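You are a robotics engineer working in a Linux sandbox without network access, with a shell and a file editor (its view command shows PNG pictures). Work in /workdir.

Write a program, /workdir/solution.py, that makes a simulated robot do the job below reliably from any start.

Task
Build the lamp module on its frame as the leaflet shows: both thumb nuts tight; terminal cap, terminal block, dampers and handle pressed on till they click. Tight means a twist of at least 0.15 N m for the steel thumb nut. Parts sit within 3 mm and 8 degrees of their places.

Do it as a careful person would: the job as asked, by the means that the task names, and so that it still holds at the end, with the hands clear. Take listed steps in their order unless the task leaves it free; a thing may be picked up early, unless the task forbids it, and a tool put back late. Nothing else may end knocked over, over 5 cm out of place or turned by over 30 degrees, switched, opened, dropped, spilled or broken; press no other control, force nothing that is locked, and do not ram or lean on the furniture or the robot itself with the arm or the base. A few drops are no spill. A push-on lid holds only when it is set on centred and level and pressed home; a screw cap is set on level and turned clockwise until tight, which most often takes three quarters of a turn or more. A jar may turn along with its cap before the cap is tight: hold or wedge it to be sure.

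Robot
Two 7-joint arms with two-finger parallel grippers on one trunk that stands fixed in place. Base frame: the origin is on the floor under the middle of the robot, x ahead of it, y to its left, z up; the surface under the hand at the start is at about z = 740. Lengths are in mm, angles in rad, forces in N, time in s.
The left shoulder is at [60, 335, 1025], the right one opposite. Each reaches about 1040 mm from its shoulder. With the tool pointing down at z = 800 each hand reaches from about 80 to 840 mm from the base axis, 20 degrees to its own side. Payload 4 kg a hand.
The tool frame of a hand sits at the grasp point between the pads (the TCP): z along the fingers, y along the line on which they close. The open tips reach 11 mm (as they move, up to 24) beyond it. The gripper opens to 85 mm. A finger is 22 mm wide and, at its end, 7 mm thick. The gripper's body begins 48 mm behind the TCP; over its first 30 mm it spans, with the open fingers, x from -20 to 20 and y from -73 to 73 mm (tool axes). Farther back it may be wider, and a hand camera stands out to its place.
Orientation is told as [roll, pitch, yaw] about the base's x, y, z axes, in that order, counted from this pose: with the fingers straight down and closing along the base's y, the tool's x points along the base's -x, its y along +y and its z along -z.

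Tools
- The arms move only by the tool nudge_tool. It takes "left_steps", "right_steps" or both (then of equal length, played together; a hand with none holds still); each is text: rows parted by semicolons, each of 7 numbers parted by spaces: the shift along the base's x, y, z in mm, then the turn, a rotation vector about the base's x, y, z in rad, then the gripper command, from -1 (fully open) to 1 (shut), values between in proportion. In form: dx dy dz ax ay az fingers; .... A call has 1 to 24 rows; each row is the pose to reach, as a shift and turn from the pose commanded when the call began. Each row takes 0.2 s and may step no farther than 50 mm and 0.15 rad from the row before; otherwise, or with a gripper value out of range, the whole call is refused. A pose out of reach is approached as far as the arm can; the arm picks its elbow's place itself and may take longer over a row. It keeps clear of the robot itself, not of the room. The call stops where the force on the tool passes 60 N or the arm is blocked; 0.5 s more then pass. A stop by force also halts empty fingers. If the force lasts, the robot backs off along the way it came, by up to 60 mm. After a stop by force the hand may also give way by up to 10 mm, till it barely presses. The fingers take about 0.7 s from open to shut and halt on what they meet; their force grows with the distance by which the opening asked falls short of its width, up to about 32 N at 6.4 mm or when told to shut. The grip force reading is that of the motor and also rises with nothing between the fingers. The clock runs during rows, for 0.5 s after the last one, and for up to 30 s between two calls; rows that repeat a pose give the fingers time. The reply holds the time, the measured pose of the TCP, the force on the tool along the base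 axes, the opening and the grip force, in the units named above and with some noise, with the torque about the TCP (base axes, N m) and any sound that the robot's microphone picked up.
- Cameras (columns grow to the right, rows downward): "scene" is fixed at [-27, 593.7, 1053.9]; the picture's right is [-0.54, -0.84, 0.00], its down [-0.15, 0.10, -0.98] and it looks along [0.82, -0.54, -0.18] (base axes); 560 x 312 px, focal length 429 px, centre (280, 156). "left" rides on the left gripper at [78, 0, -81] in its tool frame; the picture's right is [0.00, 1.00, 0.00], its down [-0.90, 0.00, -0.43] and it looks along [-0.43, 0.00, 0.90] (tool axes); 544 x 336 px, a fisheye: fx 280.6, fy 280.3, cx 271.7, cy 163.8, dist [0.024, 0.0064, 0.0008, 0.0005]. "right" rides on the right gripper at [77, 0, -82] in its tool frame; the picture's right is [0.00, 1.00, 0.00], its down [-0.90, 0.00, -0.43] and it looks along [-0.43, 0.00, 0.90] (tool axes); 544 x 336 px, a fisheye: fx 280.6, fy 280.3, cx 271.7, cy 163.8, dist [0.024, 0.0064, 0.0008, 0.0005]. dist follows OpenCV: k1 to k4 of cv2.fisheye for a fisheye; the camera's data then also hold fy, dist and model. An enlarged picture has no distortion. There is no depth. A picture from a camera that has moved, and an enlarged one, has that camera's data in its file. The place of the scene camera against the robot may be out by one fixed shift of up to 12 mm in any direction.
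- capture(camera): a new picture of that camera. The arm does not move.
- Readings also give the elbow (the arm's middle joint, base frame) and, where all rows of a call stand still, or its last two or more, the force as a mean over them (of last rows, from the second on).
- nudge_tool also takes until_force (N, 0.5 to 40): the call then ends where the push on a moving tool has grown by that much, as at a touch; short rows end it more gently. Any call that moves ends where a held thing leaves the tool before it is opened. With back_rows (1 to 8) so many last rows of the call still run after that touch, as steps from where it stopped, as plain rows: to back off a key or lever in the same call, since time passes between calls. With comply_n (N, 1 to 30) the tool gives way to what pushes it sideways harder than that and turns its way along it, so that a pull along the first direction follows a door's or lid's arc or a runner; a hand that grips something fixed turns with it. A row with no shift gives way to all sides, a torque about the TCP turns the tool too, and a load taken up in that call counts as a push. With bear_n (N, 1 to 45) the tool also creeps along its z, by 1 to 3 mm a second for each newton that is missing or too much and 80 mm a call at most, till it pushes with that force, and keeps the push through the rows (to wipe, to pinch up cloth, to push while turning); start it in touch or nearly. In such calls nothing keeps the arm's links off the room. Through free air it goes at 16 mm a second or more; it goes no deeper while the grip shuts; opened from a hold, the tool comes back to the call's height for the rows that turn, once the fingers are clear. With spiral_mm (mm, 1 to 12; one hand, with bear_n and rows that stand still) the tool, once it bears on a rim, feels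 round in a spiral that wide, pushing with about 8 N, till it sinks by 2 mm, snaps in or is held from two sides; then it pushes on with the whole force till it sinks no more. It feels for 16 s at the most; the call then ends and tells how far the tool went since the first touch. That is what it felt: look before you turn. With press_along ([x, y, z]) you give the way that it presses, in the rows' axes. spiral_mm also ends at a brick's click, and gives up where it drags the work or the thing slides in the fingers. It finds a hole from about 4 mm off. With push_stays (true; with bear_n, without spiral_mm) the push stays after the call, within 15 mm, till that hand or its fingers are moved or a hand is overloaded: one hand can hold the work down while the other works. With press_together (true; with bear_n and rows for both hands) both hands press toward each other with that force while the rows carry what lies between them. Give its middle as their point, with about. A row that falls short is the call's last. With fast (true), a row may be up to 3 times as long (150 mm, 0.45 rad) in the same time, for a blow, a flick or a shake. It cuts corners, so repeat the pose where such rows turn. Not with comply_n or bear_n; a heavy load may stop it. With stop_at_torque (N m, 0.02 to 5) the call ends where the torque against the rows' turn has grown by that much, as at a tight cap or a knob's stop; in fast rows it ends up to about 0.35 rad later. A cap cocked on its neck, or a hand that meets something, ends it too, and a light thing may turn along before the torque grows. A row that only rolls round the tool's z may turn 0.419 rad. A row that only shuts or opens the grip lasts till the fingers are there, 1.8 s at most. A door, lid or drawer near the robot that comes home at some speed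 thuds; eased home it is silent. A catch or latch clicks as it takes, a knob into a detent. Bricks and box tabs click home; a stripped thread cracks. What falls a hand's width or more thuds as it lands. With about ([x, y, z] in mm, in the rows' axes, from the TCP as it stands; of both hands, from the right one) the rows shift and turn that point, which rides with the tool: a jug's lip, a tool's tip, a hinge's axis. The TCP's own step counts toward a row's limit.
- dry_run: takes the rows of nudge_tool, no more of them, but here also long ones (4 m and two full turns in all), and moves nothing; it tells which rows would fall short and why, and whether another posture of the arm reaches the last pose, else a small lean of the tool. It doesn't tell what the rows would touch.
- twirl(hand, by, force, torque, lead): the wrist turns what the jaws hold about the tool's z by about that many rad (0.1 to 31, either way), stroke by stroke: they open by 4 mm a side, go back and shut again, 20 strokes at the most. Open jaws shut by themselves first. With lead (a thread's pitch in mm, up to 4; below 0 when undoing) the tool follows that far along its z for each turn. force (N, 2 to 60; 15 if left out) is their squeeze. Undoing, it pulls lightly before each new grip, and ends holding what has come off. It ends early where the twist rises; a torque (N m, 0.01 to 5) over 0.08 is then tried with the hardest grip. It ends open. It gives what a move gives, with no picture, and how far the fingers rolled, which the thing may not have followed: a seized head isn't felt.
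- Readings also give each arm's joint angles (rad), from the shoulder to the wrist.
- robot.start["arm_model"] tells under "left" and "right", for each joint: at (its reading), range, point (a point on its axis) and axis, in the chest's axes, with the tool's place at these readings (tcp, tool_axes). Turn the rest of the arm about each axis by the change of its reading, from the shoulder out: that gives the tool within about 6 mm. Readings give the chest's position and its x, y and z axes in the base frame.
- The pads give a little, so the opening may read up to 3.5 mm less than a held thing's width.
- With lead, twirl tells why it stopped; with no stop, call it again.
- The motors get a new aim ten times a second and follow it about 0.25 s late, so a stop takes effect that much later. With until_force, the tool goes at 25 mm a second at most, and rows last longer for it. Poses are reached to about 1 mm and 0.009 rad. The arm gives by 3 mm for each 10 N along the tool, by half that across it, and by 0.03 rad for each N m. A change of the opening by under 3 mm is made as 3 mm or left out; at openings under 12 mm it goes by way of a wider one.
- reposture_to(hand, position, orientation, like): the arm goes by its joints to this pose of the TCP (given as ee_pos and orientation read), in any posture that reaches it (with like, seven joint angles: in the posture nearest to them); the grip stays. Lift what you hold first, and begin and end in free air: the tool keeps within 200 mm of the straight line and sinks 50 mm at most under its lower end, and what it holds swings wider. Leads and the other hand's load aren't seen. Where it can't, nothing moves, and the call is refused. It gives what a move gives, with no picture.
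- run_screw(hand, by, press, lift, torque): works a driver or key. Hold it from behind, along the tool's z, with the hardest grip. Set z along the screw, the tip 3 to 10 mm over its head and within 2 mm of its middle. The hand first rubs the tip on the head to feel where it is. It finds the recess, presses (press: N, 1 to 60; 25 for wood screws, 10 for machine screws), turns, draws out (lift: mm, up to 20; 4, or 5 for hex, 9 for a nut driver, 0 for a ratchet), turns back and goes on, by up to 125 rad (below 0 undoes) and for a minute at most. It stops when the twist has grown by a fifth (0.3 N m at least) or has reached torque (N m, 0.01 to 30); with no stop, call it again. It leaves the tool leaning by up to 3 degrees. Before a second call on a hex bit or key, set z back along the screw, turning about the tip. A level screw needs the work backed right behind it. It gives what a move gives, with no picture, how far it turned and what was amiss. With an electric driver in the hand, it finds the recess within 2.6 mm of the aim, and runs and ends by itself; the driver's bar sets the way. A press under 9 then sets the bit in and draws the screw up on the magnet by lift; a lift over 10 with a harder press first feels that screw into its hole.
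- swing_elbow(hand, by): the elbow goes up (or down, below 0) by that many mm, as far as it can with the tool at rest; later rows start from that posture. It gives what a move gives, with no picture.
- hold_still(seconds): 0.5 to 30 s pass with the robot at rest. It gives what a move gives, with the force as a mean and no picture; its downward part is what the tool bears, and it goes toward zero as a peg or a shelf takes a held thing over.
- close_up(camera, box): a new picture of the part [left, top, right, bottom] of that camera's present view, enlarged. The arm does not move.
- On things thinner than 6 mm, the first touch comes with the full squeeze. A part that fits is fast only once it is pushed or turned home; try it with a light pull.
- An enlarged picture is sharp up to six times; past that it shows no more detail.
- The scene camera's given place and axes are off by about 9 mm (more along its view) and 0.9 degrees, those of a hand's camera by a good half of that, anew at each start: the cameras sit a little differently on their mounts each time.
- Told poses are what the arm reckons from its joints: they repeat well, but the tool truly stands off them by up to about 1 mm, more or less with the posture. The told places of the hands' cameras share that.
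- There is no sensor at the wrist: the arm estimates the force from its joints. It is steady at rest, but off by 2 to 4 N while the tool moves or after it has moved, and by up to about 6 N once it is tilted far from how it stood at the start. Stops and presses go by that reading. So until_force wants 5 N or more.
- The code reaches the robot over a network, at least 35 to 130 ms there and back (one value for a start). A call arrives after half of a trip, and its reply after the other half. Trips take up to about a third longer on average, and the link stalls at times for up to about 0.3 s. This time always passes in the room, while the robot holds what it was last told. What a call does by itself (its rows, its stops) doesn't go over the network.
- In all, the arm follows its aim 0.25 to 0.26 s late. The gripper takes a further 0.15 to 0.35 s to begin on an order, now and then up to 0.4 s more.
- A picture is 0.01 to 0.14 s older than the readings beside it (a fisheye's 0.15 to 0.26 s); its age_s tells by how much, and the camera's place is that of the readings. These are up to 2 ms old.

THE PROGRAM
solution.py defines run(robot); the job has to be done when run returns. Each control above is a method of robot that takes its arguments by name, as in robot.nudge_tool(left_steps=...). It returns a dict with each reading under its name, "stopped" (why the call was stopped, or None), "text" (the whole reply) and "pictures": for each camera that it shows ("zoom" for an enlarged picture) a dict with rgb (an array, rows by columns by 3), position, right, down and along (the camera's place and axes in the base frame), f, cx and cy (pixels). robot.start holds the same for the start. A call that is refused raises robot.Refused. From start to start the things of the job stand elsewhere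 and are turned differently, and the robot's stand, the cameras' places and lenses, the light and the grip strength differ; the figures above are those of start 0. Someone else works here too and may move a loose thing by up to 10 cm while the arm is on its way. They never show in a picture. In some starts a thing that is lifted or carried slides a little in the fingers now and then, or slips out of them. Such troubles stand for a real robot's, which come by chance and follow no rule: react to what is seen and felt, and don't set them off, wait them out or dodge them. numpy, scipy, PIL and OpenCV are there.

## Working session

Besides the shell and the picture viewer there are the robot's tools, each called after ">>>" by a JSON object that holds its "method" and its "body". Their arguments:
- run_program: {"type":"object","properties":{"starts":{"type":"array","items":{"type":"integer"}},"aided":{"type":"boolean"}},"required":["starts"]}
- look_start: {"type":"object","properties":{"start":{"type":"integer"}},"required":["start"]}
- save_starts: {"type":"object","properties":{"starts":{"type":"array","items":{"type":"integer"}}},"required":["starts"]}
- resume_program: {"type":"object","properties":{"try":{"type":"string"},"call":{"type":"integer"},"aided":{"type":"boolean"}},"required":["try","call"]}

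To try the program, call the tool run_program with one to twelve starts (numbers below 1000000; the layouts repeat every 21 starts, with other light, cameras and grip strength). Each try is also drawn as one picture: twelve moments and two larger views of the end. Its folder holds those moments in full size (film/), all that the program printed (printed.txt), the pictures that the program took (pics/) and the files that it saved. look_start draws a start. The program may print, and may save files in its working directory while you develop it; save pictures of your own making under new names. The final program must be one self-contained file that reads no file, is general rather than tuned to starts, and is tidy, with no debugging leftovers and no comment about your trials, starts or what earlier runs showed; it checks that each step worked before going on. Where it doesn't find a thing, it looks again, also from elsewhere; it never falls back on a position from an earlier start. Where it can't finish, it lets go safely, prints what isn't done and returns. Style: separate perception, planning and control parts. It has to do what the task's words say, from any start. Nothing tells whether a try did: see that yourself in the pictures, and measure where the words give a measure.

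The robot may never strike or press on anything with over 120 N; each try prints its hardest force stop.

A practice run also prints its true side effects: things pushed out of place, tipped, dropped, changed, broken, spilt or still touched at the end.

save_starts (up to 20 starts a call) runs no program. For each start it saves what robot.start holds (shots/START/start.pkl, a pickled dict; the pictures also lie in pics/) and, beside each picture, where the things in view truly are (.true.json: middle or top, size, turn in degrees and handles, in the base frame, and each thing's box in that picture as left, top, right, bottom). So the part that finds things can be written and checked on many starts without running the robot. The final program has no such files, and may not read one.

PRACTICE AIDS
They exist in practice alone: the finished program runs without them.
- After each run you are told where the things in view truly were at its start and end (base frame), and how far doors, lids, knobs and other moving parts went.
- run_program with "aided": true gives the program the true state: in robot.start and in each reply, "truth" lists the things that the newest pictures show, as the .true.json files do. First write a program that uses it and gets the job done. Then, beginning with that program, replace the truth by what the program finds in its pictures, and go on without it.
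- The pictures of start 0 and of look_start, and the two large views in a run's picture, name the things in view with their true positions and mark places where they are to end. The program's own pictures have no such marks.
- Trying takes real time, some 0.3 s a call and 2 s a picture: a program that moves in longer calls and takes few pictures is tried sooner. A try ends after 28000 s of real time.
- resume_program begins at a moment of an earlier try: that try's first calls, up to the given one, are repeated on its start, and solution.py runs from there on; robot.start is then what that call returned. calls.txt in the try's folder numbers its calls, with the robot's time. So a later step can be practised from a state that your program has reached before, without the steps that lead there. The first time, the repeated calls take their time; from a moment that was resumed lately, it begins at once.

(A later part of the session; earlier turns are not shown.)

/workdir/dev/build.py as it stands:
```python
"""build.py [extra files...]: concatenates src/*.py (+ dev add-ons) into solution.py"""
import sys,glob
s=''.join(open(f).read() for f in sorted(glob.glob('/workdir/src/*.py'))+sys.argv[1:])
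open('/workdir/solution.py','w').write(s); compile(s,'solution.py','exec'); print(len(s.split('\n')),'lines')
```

```bash
cd /workdir && ls && wc -l src/*.py && cat dev/mk.sh && cat dev/devhooks.py
```

```text
dev
pics
runs
shots
solution.py
src
start0
   197 src/a_base.py
   120 src/b_models.py
   148 src/b_parts.py
   198 src/c_view.py
    51 src/d_find.py
   212 src/e_recognise.py
   139 src/e_stray.py
    94 src/e_xmeasure.py
   410 src/f_plan.py
   219 src/g_arm.py
   335 src/h_job.py
  2123 total
#!/bin/bash
# mk.sh ["python line"...]: dev build with extra lines appended
cd /workdir; printf '%s\n' "$@" > /tmp/extra.py; python3 dev/build.py dev/devhooks.py /tmp/extra.py && python3 -c "import solution"


# ---- dev only -------------------------------------------------------------------------------------------
import pickle, time, base64, traceback
_N = [0]; _T = [0.0]
def _log(*a):
    with open("log.txt", "a") as f: print(*a, file=f)
def _overlay(name, views, shape, place, others):
    for k, view in enumerate(views):
        t = Trace(view, shape, inverse(view.camera) @ place, view.screens(others), 0.6, 3)
        im = view.rgb.copy()
        for p, q in zip(t.pixels, t.support(np.zeros(len(t.pixels)))):
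            x, y = p.round().astype(int); im[y, x] = (255, 0, 0) if q < .4 else (255, 255, 0)
        cv2.imwrite(f"o{_N[0]:04d}_{name}{k or ''}.jpg", im[:, :, ::-1], [cv2.IMWRITE_JPEG_QUALITY, 90])
def _shape_name(shape):
    return ([k[:-6].lower() for k, v in globals().items() if v is shape and k.endswith("_SHAPE")] + ["other"])[0]
def _f(m):
    return "(%.2f %.2f %.2f | %.3f %.3f %.3f)" % (*m[:3, 3], m[0, 2], m[1, 2], yaw_of(m))
_locate = locate
def locate(views, shape, guess, spread, others=(), search=None, about=None, **k):
    place, support = _locate(views, shape, guess, spread, others, search, about, **k)
    if _LOG_FITS[0]:
        name = _shape_name(shape)
        _log(f"      fit@{_N[0]} {name} {_f(place)} d={(place[:3,3]-guess[:3,3]).round(2)} turn={turn_of(place@inverse(guess)).round(3)} s={support:.2f}")
        _overlay(name, views, shape, place, others)
        pickle.dump(dict(views=[(v.number, v.tool, v.camera, v.gap) for v in views], shape=name, guess=guess, spread=spread, place=place, search=search is not None,
                         others=[(_shape_name(s), p) for s, p in others if _shape_name(s) != "other"], about=about), open("fits.pkl", "ab"))
    return place, support
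_LOG_FITS = [True]
_view_init = View.__init__
def _vinit(self, picture, *a):
    _view_init(self, picture, *a); self.number = picture.get("number")
View.__init__ = _vinit
def _brief(v):
    if isinstance(v, Thing): return f"{v.kind.name}{_f(v.place)}"
    if isinstance(v, Kind): return v.name
    if isinstance(v, Arm): return v.side
    if isinstance(v, Plan): return f"plan[{v.side} w{v.grasp.width} tip{apply(v.grasp.part_tool,[0,0,tip_depth(v.grasp.width)]).round(1)} lean{np.arcsin(v.grasp.part_tool[2,0]):.2f} c{v.cost:.1f}]"
    if isinstance(v, np.ndarray) and v.shape == (4, 4): return _f(v)
    if isinstance(v, (tuple, list)) and len(v) < 5: return "(" + " ".join(map(_brief, v)) + ")"
    if isinstance(v, (float, np.floating)): return "%.2f" % v
    return str(v)[:40] if isinstance(v, (str, int, bool, type(None))) else "."
def _trace(owner, name, indent):
    f = getattr(owner, name)
    def g(self, *a, **k):
        if not name.startswith("see_"): _log(" " * indent + f"{name.upper()} #{_N[0]} t={_T[0]:.0f}", *map(_brief, a))
        try: r = f(self, *a, **k)
        except Trouble as t:
            if not hasattr(t, "seen"): t.seen = 1; _log(f"!! TROUBLE #{_N[0]} in {name}: {t}")
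            raise
        if r is not None and not isinstance(r, Arm) and name not in ("bring", "set_down") and not name.startswith("see_"): _log(" " * indent + f"{name} ->", _brief(r))
        if name == "see_in_seat": _log(f"  IN_SEAT #{_N[0]}", a[1].kind.name, _f(inverse(r) @ a[1].place))
        if name == "see_load": _log(f"    load #{_N[0]}", _f(a[0].load.place))
        if name == "grip": _log(f"    load #{_N[0]}", _f(r.load.place))
        return r
    setattr(owner, name, g)
for _n in [n for n in vars(Job) if not n.startswith("_") and n not in ("take", "step", "persist", "look_down", "check_load", "let_go", "carry", "choose_part") and callable(getattr(Job, n))]:
    _trace(Job, _n, 0 if _n in ("mount", "survey") else 2)
_trace(Arm, "calibrate", 2)
for _n in ("see_in_seat", "see_load"): _trace(Eyes, _n, 2)
_entered = Thing.has_entered
def _he(self, goal):
    r = _entered(self, goal)
    if self.error(goal)[0] < 8: _log("    entered?", r, np.round(self.error(goal), 2))
    return r
Thing.has_entered = _he
_line_up = Arm.line_up
def _lu(self, goal, *a):
    e0 = (self.tool - goal)[:3, 3]; n = _N[0]; _line_up(self, goal, *a)
    _log(f"    line_up {e0.round(2)} -> {(self.tool - goal)[:3, 3].round(2)} {turn_of(goal @ inverse(self.tool)).round(3)} in {_N[0] - n}")
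Arm.line_up = _lu
_recognise = Bench.recognise
def _rec(self, views, *a):
    _LOG_FITS[0] = False
    pickle.dump(dict(views=[(v.number, v.tool, v.camera, v.gap) for v in views], built=[(k.name, s) for k, s in self.built]), open(f"survey{_N[0]:04d}.pkl", "wb"))
    r = _recognise(self, views, *a); _LOG_FITS[0] = True
    _log("    seen", "; ".join(f"{t.kind.name.split()[-1]} {t.place[0,3]:.0f},{t.place[1,3]:.0f}" + (f" tilt {tilt_of(t.place):.1f}" if tilt_of(t.place) > .1 else "") for t in self.stands() + self.loose), "missing", [k.name for k in self.missing(a[0])], "leads", [(t.kind.name, t.middle.round().tolist()) for t in self.leads])
    return r
Bench.recognise = _rec
class _Logged:
    def __init__(self, robot):
        self._r, self.start, self.Refused, self.t0, self.record = robot, dict(robot.start), robot.Refused, time.time(), []
        if "left" not in self.start.get("pictures", {}):
            self.start = dict(robot.hold_still(seconds=0.5), pictures={s: robot.capture(camera=s)["pictures"][s] for s in SIDES})
    def __getattr__(self, name):
        def call(**k):
            reply = getattr(self._r, name)(**k)
            if name == "nudge_tool": self.record = self.record[-30:] + [reply]
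            _N[0] += 1; _T[0] = reply.get("t", _T[0])
            for p in reply.get("pictures", {}).values():
                p["number"] = _N[0]
                if name in ("close_up", "capture"):
                    pickle.dump(dict(p, rgb=cv2.imencode(".png", p["rgb"])[1]), open(f"p{_N[0]:04d}.pkl", "wb"))
            if "truth" in reply: pickle.dump((_N[0], reply["truth"]), open("truths.pkl", "ab"))
            if name not in ("close_up", "capture"):
                if name != "hold_still": self.side = "left" if "left_steps" in k or k.get("hand") == "left" else "right"
                side = getattr(self, "side", "left")
                opts = {a: b for a, b in k.items() if not a.endswith("_steps")}
                extra = [l[:130] for l in reply["text"].split("\n") if not l.startswith(("left_", "right_", "t:", "chest", "truth", "left joints", "right joints"))]
                line = f"#{_N[0]} t={reply['t']} {side[0]} {name[:5]} {opts} pos={reply[side+'_ee_pos']} yaw={reply[side+'_orientation'][2]} F={reply[side+'_ft_force']} T={reply[side+'_ft_torque']} gap={reply[side+'_finger_gap']} {extra}"
                with open("all.txt", "a") as f: print(line, file=f)
                if name != "hold_still" and (extra or reply["stopped"]): _log("      " + line)
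            return reply
        return call
RESUME = None
_init = Job.__init__
def _b(self, robot):
    _init(self, robot)
    if RESUME:
        self.bench.built, self.steps, self.frame_drawn = STEPS[:RESUME[0]], STEPS[RESUME[0]:RESUME[1]], RESUME[0] > 0
Job.__init__ = _b
_step = Job.step
def _st(self):
    try: _step(self)
    except Trouble: raise
    except Exception: _log(traceback.format_exc()); raise
Job.step = _st
_find_stray = find_stray
def find_stray(views, lead, things):
    _LOG_FITS[0] = False; t0 = time.time()
    thing = _find_stray(views, lead, things); _LOG_FITS[0] = True
    pickle.dump(dict(n=_N[0], views=[(v.number, v.tool, v.camera, v.gap) for v in views], lead=(lead.kind.name, lead.place), things=[(t.kind.name, t.place) for t in things],
                     found=thing and thing.place), open("strays.pkl", "ab"))
    _log(f"    stray #{_N[0]} views {len(views)} {time.time() - t0:.0f}s", thing and (apply(thing.place, thing.kind.centre).round(1), np.degrees(tilt_of(thing.place)).round()))
    return thing
_press = Arm.press
def _pr(self, *a):
    self.robot.record = []; idle = self.force; _press(self, *a)
    _log("    press", " ".join("%.0f,%.0f,%.0f" % tuple(np.array(r[self.side + "_ft_force"]) - idle) + "*" * ("heard" in r["text"]) for r in self.robot.record))
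Arm.press = _pr
_run = run
def run(robot):
    try: _run(_Logged(robot))
    except Exception: _log(traceback.format_exc()); raise
```

```bash
cd /workdir && cat src/g_arm.py
```

```text
# ======================================================================================================
# Control: one arm with its gripper and camera
# ======================================================================================================

TIGHT = 0.25            # N m: the twist asked for, with room for what the reading may be off


def finger_command(gap):
    return float(np.clip(1 - gap / 42.5, -1, 1))


def straight_path(side, start, goal, step):
    """Tool poses along a line, turning the way round that the last joint allows and leaning where reach asks for it."""
    ends = []
    for tool in (start, goal):
        yaw = middle_yaw(side, tool) + wrist_roll(side, tool)
        ends.append([*tool[:3, 3], *turn_of(tool @ DOWN @ upright(0, 0, 0, -yaw))[:2], yaw])
    change = np.subtract(ends[1], ends[0])
    count = int(max(norm(change[:3]) / step, (norm(change[3:5]) + abs(change[5])) / 0.11)) + 1
    path = [pose(v[:3], (*v[3:5], 0)) @ upright(0, 0, 0, v[5]) @ DOWN for v in np.linspace(*ends, count + 1)[1:]]
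    return list(within_reach(side, path, WRIST_REACH + 5)[0])


class Arm:
    CLEAR = TABLE + 135     # at this height of the TCP the empty hand passes over everything

    def __init__(self, robot, side):
        self.robot, self.side = robot, side
        self.lens = robot.start["pictures"][side]
        self.clicks = 0         # how many were heard during its calls
        self.load = None        # the part that it holds, with its pose in the tool's axes
        self.datum = 0.0        # added to told heights, so that the camera sees the bench top at TABLE
        self.levelled = False
        self._read(robot.start)
        self.fingers = finger_command(self.gap)
        self.told_mount = self.mount = inverse(self.tool) @ told_camera(self.lens)
        self.settled = True

    def _read(self, reply):
        turn = Rotation.from_euler("xyz", reply[self.side + "_orientation"]).as_rotvec()
        self.tool = raised(pose(reply[self.side + "_ee_pos"], turn) @ DOWN, self.datum)
        self.gap = reply[self.side + "_finger_gap"]
        self.force = np.array(reply[self.side + "_ft_force"], float)

    @property
    def held(self):
        """The load as it stands in the room."""
        return Thing(self.load.kind, self.tool @ self.load.place)

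    def holds(self, width):
        return abs(self.gap + 1 - width) < 3.5

    def call(self, control, **arguments):
        try:
            reply = getattr(self.robot, control)(**arguments)
        except self.robot.Refused as refusal:
            raise Trouble(f"{control} was refused: {refusal}") from refusal
        self.clicks += any(line.startswith("heard") and ("snap" in line or "click" in line) for line in reply["text"].splitlines())
        if control != "close_up":
            self._read(reply)
            self.settled = control == "hold_still"
        return reply

    def play(self, rows, **options):
        """Plays rows of shift, turn and gripper command from where the tool stands."""
        text = ";".join(" ".join(f"{v:.4f}" for v in row) for row in rows)
        self.fingers = rows[-1][6]
        return self.call("nudge_tool", **{self.side + "_steps": text}, **options)

    def row_to(self, goal):
        return (*(goal[:3, 3] - self.tool[:3, 3]), *turn_of(goal @ inverse(self.tool)), self.fingers)

    def move(self, *goals, step=45, **options):
        """Goes in straight lines through the goals, which have to be reached."""
        path = [self.tool]
        for goal in goals:
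            if not np.allclose(goal, path[-1]):
                path += straight_path(self.side, path[-1], goal, step)
                path.append(path[-1])
        for first in range(1, len(path), 24):
            stopped = self.play([self.row_to(goal) for goal in path[first:first + 24]], **options)["stopped"]
            if stopped:
                raise Trouble(f"the {self.side} hand was stopped: {stopped}")
        if norm(self.tool[:3, 3] - path[-1][:3, 3]) > 6:
            raise Trouble(f"the {self.side} hand fell short")

    def lift(self, height):
        """Goes straight up, slowly at first, also from a touch."""
        rises = np.unique(np.minimum([4, 8, 12, 16, 24, *range(40, 400, 25)], height))
        stopped = self.play([(0, 0, rise, 0, 0, 0, self.fingers) for rise in (*rises, height)])["stopped"]
        if stopped:
            raise Trouble(f"the {self.side} hand was stopped: {stopped}")

    def travel(self, goal, height=CLEAR, step=45, gap=None):
        """Goes up, sets the fingers to that gap, goes across and down."""
        if gap is not None and abs(gap - self.gap) > 0.5:
            self.move(at_least(self.tool, height), step=step)
            self.open_to(gap)
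        self.move(at_least(self.tool, height), at_least(goal, height), goal, step=step)

    def park(self):
        rest = upright(470, 430 * SIDES[self.side], 930, 2.75 * SIDES[self.side]) @ DOWN
        if norm(self.tool[:3, 3] - rest[:3, 3]) > 10:
            self.travel(rest)

    def line_up(self, goal):
        """Makes good what friction in the joints left of a move from above, by coming down anew."""
        goal = within_reach(self.side, goal, WRIST_REACH + 5)[0][0]
        for _ in range(3):
            if norm(self.tool[:2, 3] - goal[:2, 3]) < 0.25 and norm(turn_of(goal @ inverse(self.tool))) < 0.008:
                return
            self.play([self.row_to(raised(goal, up)) for up in (3, 6, 6, 4, 2, 0, 0)])

    def lower(self, depth, force, step=1.0):
        """Goes straight down until it touches with that force."""
        count = min(int(depth / step) + 1, 24)
        return self.play([(0, 0, -depth * (k + 1) / count, 0, 0, 0, self.fingers) for k in range(count)], until_force=force)

    def land(self, depth):
        """Goes straight down to what lies about so far below, until another push gets no farther."""
        near = self.tool[2, 3] - depth + 20
        for _ in range(8):
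            height = self.tool[2, 3]
            self.lower(*((height - near, 8, 5) if height > near + 10 else (28, 6, 1.2)))
            if height - self.tool[2, 3] < 2.5:
                return

    def press(self, most):
        """Presses down from a touch, harder step by step, until a click is heard or the force is `most`; then eases off.

        The outstretched arm gives outward under load, so the aim is led inward to keep the push straight.
        """
        idle, clicks, total = self.force, self.clicks, np.zeros(3)
        outward = wrist_offset(self.side, self.tool)[:2] / norm(wrist_offset(self.side, self.tool)[:2])
        for _ in range(18):
            push = self.force - idle
            if self.clicks > clicks or push[2] > most:
                break
            depth = np.clip(0.8 * (most + 1 - push[2]), 2, 4.5)
            step = np.append(0.35 * push[:2] - 0.25 * depth * outward, -depth)
            if self.play([(*step * share, 0, 0, 0, self.fingers) for share in (0.5, 1, 1, 1)])["stopped"]:
                return
            total += step
        self.play([(*-total * share, 0, 0, 0, self.fingers) for share in np.linspace(0.125, 1, 8)])

    def bear_down(self, force):
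        """Presses down and keeps the push until this hand moves again."""
        self.play([(0, 0, 0, 0, 0, 0, self.fingers)] * 6, bear_n=force, press_along=[0, 0, -1], push_stays=True)

    def stroke(self, axis, grasp, angles, torque=None):
        """One stroke at a nut: back with open fingers, shut, clockwise, open.  Tells whether that torque stopped it."""
        def rows(first, last, step, fingers):
            between = np.linspace(first, last, int(np.ceil(abs(last - first) / step)) + 1)[1:]
            return [(*self.row_to(axis @ upright(0, 0, 0, angle) @ grasp.part_tool)[:6], fingers) for angle in between]

        opened = finger_command(grasp.release_gap)
        back = rows(wrap(yaw_of(self.tool @ DOWN) - yaw_of(axis @ grasp.part_tool @ DOWN)), angles[0], 0.145, opened)
        back.append((*back[-1][:6], 1.0))
        if torque is None:
            turn = rows(*angles, 0.145, 1.0)
            self.play(back + turn + [(*turn[-1][:6], opened)])
            return False
        self.play(back)
        stopped = self.play(rows(*angles, 0.07, 1.0), stop_at_torque=torque)["stopped"]
        self.call("hold_still", seconds=0.5)
        self.open_to(grasp.release_gap)
        return bool(stopped)

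    def tighten(self, axis, grasp, angles):
        """Turns a nut on for up to four turns, till the twist stops three strokes running.  Tells whether it did."""
        stops = 0
        for _ in range(int(8 * np.pi / np.ptp(angles))):
            stops = stops + 1 if self.stroke(axis, grasp, angles, TIGHT) else 0
            if stops == 1:
                self.stroke(axis, grasp, angles)        # as hard as the grip allows
            if stops == 3:
                return True
        return False

    def open_to(self, gap):
        self.play([(0, 0, 0, 0, 0, 0, finger_command(gap))])

    def shut(self):
        self.open_to(0)

    def picture(self, box):
        if not self.settled:
            self.call("hold_still", seconds=0.5)
        return self.call("close_up", camera=self.side, box=[int(round(v)) for v in box])["pictures"]["zoom"]

    def view(self, box):
        return View(self.picture(box), self.told_mount, self.mount, self.gap, self.datum)

    def look_at(self, points, margin):
        """An enlarged view that holds these points with a margin (mm) round them."""
        lens, points = self.lens, apply(inverse(self.tool @ self.mount), points)
        pixels = fisheye_pixels(points, [lens["f"], lens["fy"]], [lens["cx"], lens["cy"]], lens["dist"])
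        middle = np.clip((pixels.min(0) + pixels.max(0)) / 2, [100, 45], [444, 290])
        half = np.maximum(np.ptp(pixels, axis=0) / 2 + margin * lens["f"] / norm(points.mean(0)), 45)
        half = np.maximum(half, 0.6 * half.max())
        return self.view([*np.maximum(middle - half, [50, 0]), *np.minimum(middle + half, [494, 336])])

    def level(self, rise):
        self.datum, self.tool, self.levelled = self.datum + rise, raised(self.tool, rise), True

    def calibrate(self):
        """Finds how the camera sits on the hand.  Returns the support of that fit."""
        shots, told = [], []
        for gap, box in ((17, (202, 170, 342, 320)), (64, (142, 150, 402, 336))):
            self.open_to(gap)
            shots.append((self.picture(box), self.gap))
            told.append(inverse(self.tool) @ told_camera(shots[-1][0]))
        told.append(self.told_mount)
        self.told_mount = pose(np.mean([m[:3, 3] for m in told], 0), np.mean([turn_of(m) for m in told], 0))
        views = [View(picture, self.told_mount, self.told_mount, gap) for picture, gap in shots]
        self.mount, support = fit_mount(views, self.told_mount)
        return support
```

```bash
cd /workdir && cat src/h_job.py
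```

```text
# ======================================================================================================
# Control: the job
# ======================================================================================================

SURVEYS = [[(x, y) for y, row in ((-210, 1), (50, 1), (300, -1)) for x in (570, 690, 810)[::row]],
           [(x, y) for y, row in ((-340, 1), (-90, -1), (170, 1), (430, -1)) for x in (540, 650, 760, 870)[::row]]]
SURVEY_BOX = (122, 0, 422, 175)
ASIDES = [(0, 0), (0, 0), (0, -0.7), (0, 0.7), (0.7, 0), (-0.7, 0),     # tried in turn where a part lands on its guides
          *itertools.product((-0.7, 0.7), repeat=2), (0, -1.4), (0, 1.4), (1.4, 0), (-1.4, 0)]
PITCH = 0.8             # of the studs
FIRM = 51.0             # N: the hardest push on a part
ATTEMPTS = 6


class Job:
    def __init__(self, robot):
        self.arms = {side: Arm(robot, side) for side in SIDES}
        self.bench = Bench()
        self.eyes = Eyes(self.bench)
        self.steps = list(STEPS)        # those still to do
        self.grasp = None               # by which the part in hand is held
        self.clicks_before = 0          # those heard before the present step
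        self.surveyed = False
        self.frame_drawn = False

    @property
    def clicks(self):
        return sum(arm.clicks for arm in self.arms.values())

    def take(self, side):
        """The arm that works next; the other one stands aside."""
        for arm in self.arms.values():
            if arm.side != side:
                arm.park()
        return self.arms[side]

    # ---- getting ready

    def calibrate(self):
        """Finds how each camera sits on its hand, against another background if need be."""
        for arm in self.arms.values():
            arm.park()
            for _ in range(3):
                if arm.calibrate() > 0.7:
                    break
                arm.move(pose(arm.tool[:3, 3], (0, 0, -0.5 * SIDES[arm.side])) @ pose(-arm.tool[:3, 3]) @ arm.tool)

    def look_down(self, spot, distance, side=None):
        """Brings a camera over a spot.  Returns its arm."""
        arm = self.take(side or ("left" if spot[1] > 0 else "right"))
        arm.travel(plan_lookout(arm.side, arm.mount, spot[:2], distance), gap=max(arm.gap, 63))
        return arm

    def inspect(self, lead):
        """Looks round a lead from above and from the sides.  Records the part and returns it, if it is there."""
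        spot = np.append(lead.middle[:2], min(lead.middle[2], TABLE + 40))
        room = spot + lead.points - lead.middle
        views = []
        with contextlib.suppress(Trouble):
            views.append(self.look_down(spot, 235).look_at(room, STRAY_REACH + 6))
            for side, tool in plan_side_views({side: arm.mount for side, arm in self.arms.items()}, spot):
                arm = self.take(side)
                arm.travel(tool, gap=max(arm.gap, 63))
                views.append(arm.look_at(room, STRAY_REACH))
        thing = find_stray(views, lead, self.bench.things()) if len(views) > 1 else None
        if thing:
            self.bench.loose.append(thing)
        return thing

    def survey(self):
        """Looks over the whole bench; for what is missing, again from elsewhere and then from close by."""
        bench, views, kinds = self.bench, [], [kind for kind, _ in self.steps]
        wary = bench.frame is not None
        for spots in SURVEYS:
            views += [self.look_down(spot, 330).view(SURVEY_BOX) for spot in spots]
            bench.recognise(views, kinds, wary)
            if bench.frame and not bench.missing(kinds):
                break
        if not bench.frame:
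            raise Trouble("the frame is not found")
        for side in ("right", "left"):
            if side == "left" or not self.arms[side].levelled:
                self.eyes.see_frame(self.look_down(bench.frame.middle, 230, side))
        for kind in bench.missing(kinds):
            any(self.inspect(lead) for lead in leads_to(kind, bench, views))
        bench.leads, self.surveyed = [], True

    def draw_frame(self):
        """Slides the frame a little, if that brings its seats within better reach."""
        frame, goal = self.bench.frame, plan_frame_place(self.bench)
        plan = goal is not None and plan_transfer(self.bench, frame, goal)
        if plan:
            arm = self.grip(frame, plan)
            self.frame_drawn = True
            arm.move(goal @ inverse(arm.load.place), step=5)
            self.bench.place_frame(self.let_go(arm).place)
            self.eyes.see_frame(arm)
        self.frame_drawn = True

    # ---- handling a part

    def grip(self, thing, plan):
        """Takes hold of a thing.  Returns the arm."""
        arm, self.grasp = self.take(plan.side), plan.grasp
        thing.place = plan.places[0]
        if thing.kind is not FRAME:
            self.bench.doubt(thing)
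        arm.travel(raised(plan.tool, 40), gap=self.grasp.open_gap)
        self.eyes.see_before_grip(arm, thing)
        goal = within_reach(arm.side, thing.place @ self.grasp.part_tool)[0][0]
        arm.move(raised(goal, 28))
        arm.move(goal, step=5, until_force=10)
        arm.shut()
        if not arm.holds(self.grasp.width):
            raise Trouble(f"the fingers did not close on the {thing.kind.name}")
        self.eyes.see_gripped(arm, thing, self.grasp.part_tool)
        arm.load = Thing(thing.kind, inverse(arm.tool) @ thing.place)
        return arm

    def let_go(self, arm):
        """Opens the fingers and takes the hand away.  Returns the thing that it held, where it was let go."""
        thing, arm.load = arm.held, None
        arm.open_to(self.grasp.release_gap)
        arm.lift(44)
        return thing

    def check_load(self, arm, in_the_open=True):
        if not arm.holds(self.grasp.width):
            raise Trouble(f"the {arm.load.kind.name} has slipped from the fingers")
        self.eyes.see_load(arm, in_the_open)

    def carry(self, arm, place):
        """Brings the part in hand over that place, above all that stands on the bench."""
        goal, points = place @ inverse(arm.load.place), np.vstack([arm.load.points, *HAND_BODY])
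        height = TABLE + 100 - min((points @ tool[2, :3]).min() for tool in (arm.tool, goal))
        arm.lift(14)
        arm.travel(at_least(goal, height), height, step=25)

    def set_down(self, arm):
        """Lowers the part in hand till it touches, and lets go.  Returns it as a lead."""
        arm.land(arm.load.kind.lowest(arm.held.place) - TABLE)
        self.bench.doubt(self.let_go(arm))
        return self.bench.leads[0]

    def relay(self, thing):
        """Moves a part that can't be fetched as it lies to a free spot, standing or a step nearer to that."""
        plan = plan_relaying(self.bench, thing)
        if not plan:
            raise Trouble(f"no way is found to take the {thing.kind.name}")
        arm = self.grip(thing, plan)
        self.carry(arm, plan.places[1])
        self.check_load(arm)
        arm.move(at_least(plan.places[1] @ inverse(arm.load.place), arm.tool[2, 3] - 20), step=10)
        if not self.inspect(self.set_down(arm)):
            raise Trouble(f"the {thing.kind.name} has not stayed where it was put")

    def insert(self, arm, seat, aim):
        """Lowers the part in hand to `aim`, which is in or just above its seat (both in the frame's axes)."""
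        kind, frame = arm.load.kind, self.bench.frame
        self.carry(arm, frame.place @ pose((*kind.sidestep, 0)) @ aim)
        self.check_load(arm)
        self.eyes.see_frame(arm)
        if np.abs(apply(self.grasp.part_tool, arm.load.points) - kind.shape.points).max() > 3:
            plan = plan_setting_in(self.bench, arm.side, arm.load, self.grasp, frame.place @ seat)
            if not plan:
                raise Trouble(f"the {kind.name} lies awkwardly in the hand")
            aim = inverse(frame.place) @ plan.places[0]
        drop = aim[2, 3] - seat[2, 3]
        seat, hover = raised(aim, -drop), max(kind.entry, drop) + 3
        beside = raised(frame.place @ pose((*kind.sidestep, 0)) @ seat @ inverse(arm.load.place), hover)
        arm.travel(raised(beside, 22), arm.tool[2, 3], step=25)
        arm.move(beside, raised(frame.place @ seat @ inverse(arm.load.place), hover), step=5, until_force=10)
        as_carried = arm.load.place
        for aside in ASIDES:
            arm.load.place = as_carried
            self.check_load(arm, in_the_open=False)
            goal = self.eyes.see_seat(arm, seat)
            arm.line_up(raised(goal @ pose((*aside, 0)) @ inverse(arm.load.place), hover))
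            arm.lower(hover - drop if drop > 1 else hover + 8, 8)
            if arm.held.error(goal)[1] < drop + kind.hold_above:
                return
            arm.move(raised(goal @ inverse(arm.load.place), hover + 4), raised(goal @ inverse(arm.load.place), hover), step=4)
        raise Trouble(f"the {kind.name} does not go into its seat")

    def choose_part(self, kind, seat):
        """The handiest part of this kind and the plan to fetch it; one that lies badly is first stood up."""
        for _ in range(6):
            things = [thing for thing in self.bench.loose if thing.kind is kind]
            things = [thing for thing in things if overlaps(thing, self.bench.frame)] or things
            if not things:
                raise Trouble(f"no {kind.name} is seen")
            plans = [(plan, thing) for thing in things if tilt_of(thing.place) < 0.4
                     for plan in [plan_transfer(self.bench, thing, self.bench.frame.place @ seat)] if plan]
            if plans:
                return min(plans, key=lambda pair: pair[0].cost)
            self.relay(things[0])
        raise Trouble(f"the {kind.name} does not come to stand")

    def bring(self, kind, seat):
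        """Fetches a part of this kind and lets it go in its seat.  Returns the arm and the part."""
        plan, thing = self.choose_part(kind, seat)
        aim = inverse(self.bench.frame.place) @ plan.places[1]
        arm = self.grip(thing, plan)
        self.insert(arm, seat, aim)
        self.bench.loose.append(self.let_go(arm))
        return arm, self.bench.loose[-1]

    # ---- fastening

    def press_home(self, arm, thing, seat):
        """Presses on a part with shut finger tips, harder each time, until it clicks.  Returns the arm that did it."""
        goal = self.bench.frame.place @ seat
        plan = plan_press(self.bench, thing, goal, [arm.side]) or plan_press(self.bench, thing, goal)
        if not plan:
            raise Trouble(f"no way is found to press on the {thing.kind.name}")
        height = thing.place[2, 3] - goal[2, 3]
        arm = self.take(plan.side)
        arm.travel(raised(plan.tool, height + 15), gap=0)
        arm.move(raised(plan.tool, height + 3), step=4, until_force=10)
        arm.line_up(raised(plan.tool, height + 3))
        arm.lower(height + 12, 6)
        arm.press(FIRM)
        arm.lift(max(Arm.CLEAR - arm.tool[2, 3], 30))
        arm.open_to(63)
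        return arm

    def screw_down(self, nut, seat):
        """Turns a nut down its stud until it is tight, while the other hand holds the frame."""
        turning, stroke = plan_turning(self.bench, nut)
        holding = turning and plan_holding(self.bench, turning, stroke)
        if not holding:
            raise Trouble("no way is found to turn the thumb nut")
        holder = self.take(holding.side)
        holder.travel(raised(holding.tool, 15), gap=0)
        holder.lower(22, 6, step=3)
        holder.bear_down(15)
        arm, grasp, heading = self.arms[turning.side], turning.grasp, yaw_of(turning.places[0])
        arm.travel(raised(turning.tool, 40), gap=grasp.release_gap)
        for number in range(8):
            goal = self.eyes.see_in_seat(arm, nut, seat, play=0.15)
            axis, height = upright(*nut.place[:3, 3], heading), nut.place[2, 3] - goal[2, 3]
            if number == 0:
                arm.move(raised(axis @ grasp.part_tool, 20))
                arm.move(axis @ grasp.part_tool, step=5, until_force=10)
            free_strokes = min(int((height - 1.0) / PITCH * 2 * np.pi / np.ptp(stroke)), 10)
            if free_strokes < 2:
                break
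            for _ in range(free_strokes):
                arm.stroke(axis, grasp, stroke)
        tight = arm.tighten(axis, grasp, stroke)
        self.eyes.see_in_seat(arm, nut, seat, play=0.15)
        arm.move(axis @ grasp.part_tool)
        arm.lift(44)
        arm.park()
        holder.lift(55)
        if not tight:
            print("The fingers slip on the thumb nut before its twist is felt for sure.")

    # ---- the steps

    def mount(self, kind, seat):
        """One step of the leaflet, from wherever an earlier attempt left it."""
        goal = self.bench.frame.place @ seat
        thing = next((thing for thing in self.bench.loose if thing.kind is kind and thing.has_entered(goal)), None)
        if thing and (kind.fastening != "loose" or thing.is_seated(goal)):
            arm = self.look_down(self.bench.frame.middle, 230, "left")
        else:
            arm, thing = self.bring(kind, seat)
        if not thing.has_entered(self.eyes.see_in_seat(arm, thing, seat)):
            self.bench.doubt(thing)
            raise Trouble(f"the {kind.name} has not stayed in its seat")
        if kind.fastening == "click":
            self.eyes.see_in_seat(self.press_home(arm, thing, seat), thing, seat)
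            if self.clicks == self.clicks_before:
                raise Trouble(f"the {kind.name} has not clicked")
        if kind.fastening == "thread":
            self.screw_down(thing, seat)
        if not thing.is_seated(self.bench.frame.place @ seat):
            raise Trouble(f"the {kind.name} is not down in its seat")
        self.bench.loose.remove(thing)
        self.bench.built.append((kind, seat))
        self.clicks_before = self.clicks

    def clear_hands(self):
        """After trouble: puts down what is held, and takes both hands up from the work."""
        for arm in sorted(self.arms.values(), key=lambda arm: arm.gap < 2):
            if arm.load and arm.load.kind is not FRAME:
                self.bench.doubt(arm.held)
                arm.shut()
                if arm.gap > 1.5:
                    with contextlib.suppress(Trouble):
                        self.carry(arm, plan_putting_down(self.bench, arm.side, arm.held, arm.load, self.grasp.width))
                    self.set_down(arm)
            arm.load = None
            if arm.tool[2, 3] < Arm.CLEAR - 5:
                if arm.fingers > 0.99 and arm.gap > 1.5:
                    arm.open_to(min(arm.gap + 7, 85))
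                arm.lift(Arm.CLEAR - arm.tool[2, 3])

    def step(self):
        """Does the next step of the leaflet; first, and after any trouble, it looks over the bench."""
        if not self.surveyed:
            self.clear_hands()
            self.survey()
        if not self.frame_drawn:
            self.draw_frame()
        self.mount(*self.steps[0])
        self.steps, self.bench.leads = self.steps[1:], []

    def finish(self):
        self.clear_hands()
        for arm in self.arms.values():
            arm.park()

    def persist(self, action):
        """Tries an action until it goes through.  Tells whether it did."""
        for _ in range(ATTEMPTS):
            try:
                action()
                return True
            except Exception as trouble:        # also where a picture leaves the arithmetic nothing to work on
                print(f"Trouble: {trouble}.")
                self.surveyed = False
        return False


def run(robot):
    job = Job(robot)
    going = job.persist(job.calibrate)
    while going and job.steps:
        going = job.persist(job.step)
    job.persist(job.finish)
    print("Not done: " + ", ".join(kind.name for kind, _ in job.steps) if job.steps else "The lamp module is built.")
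```

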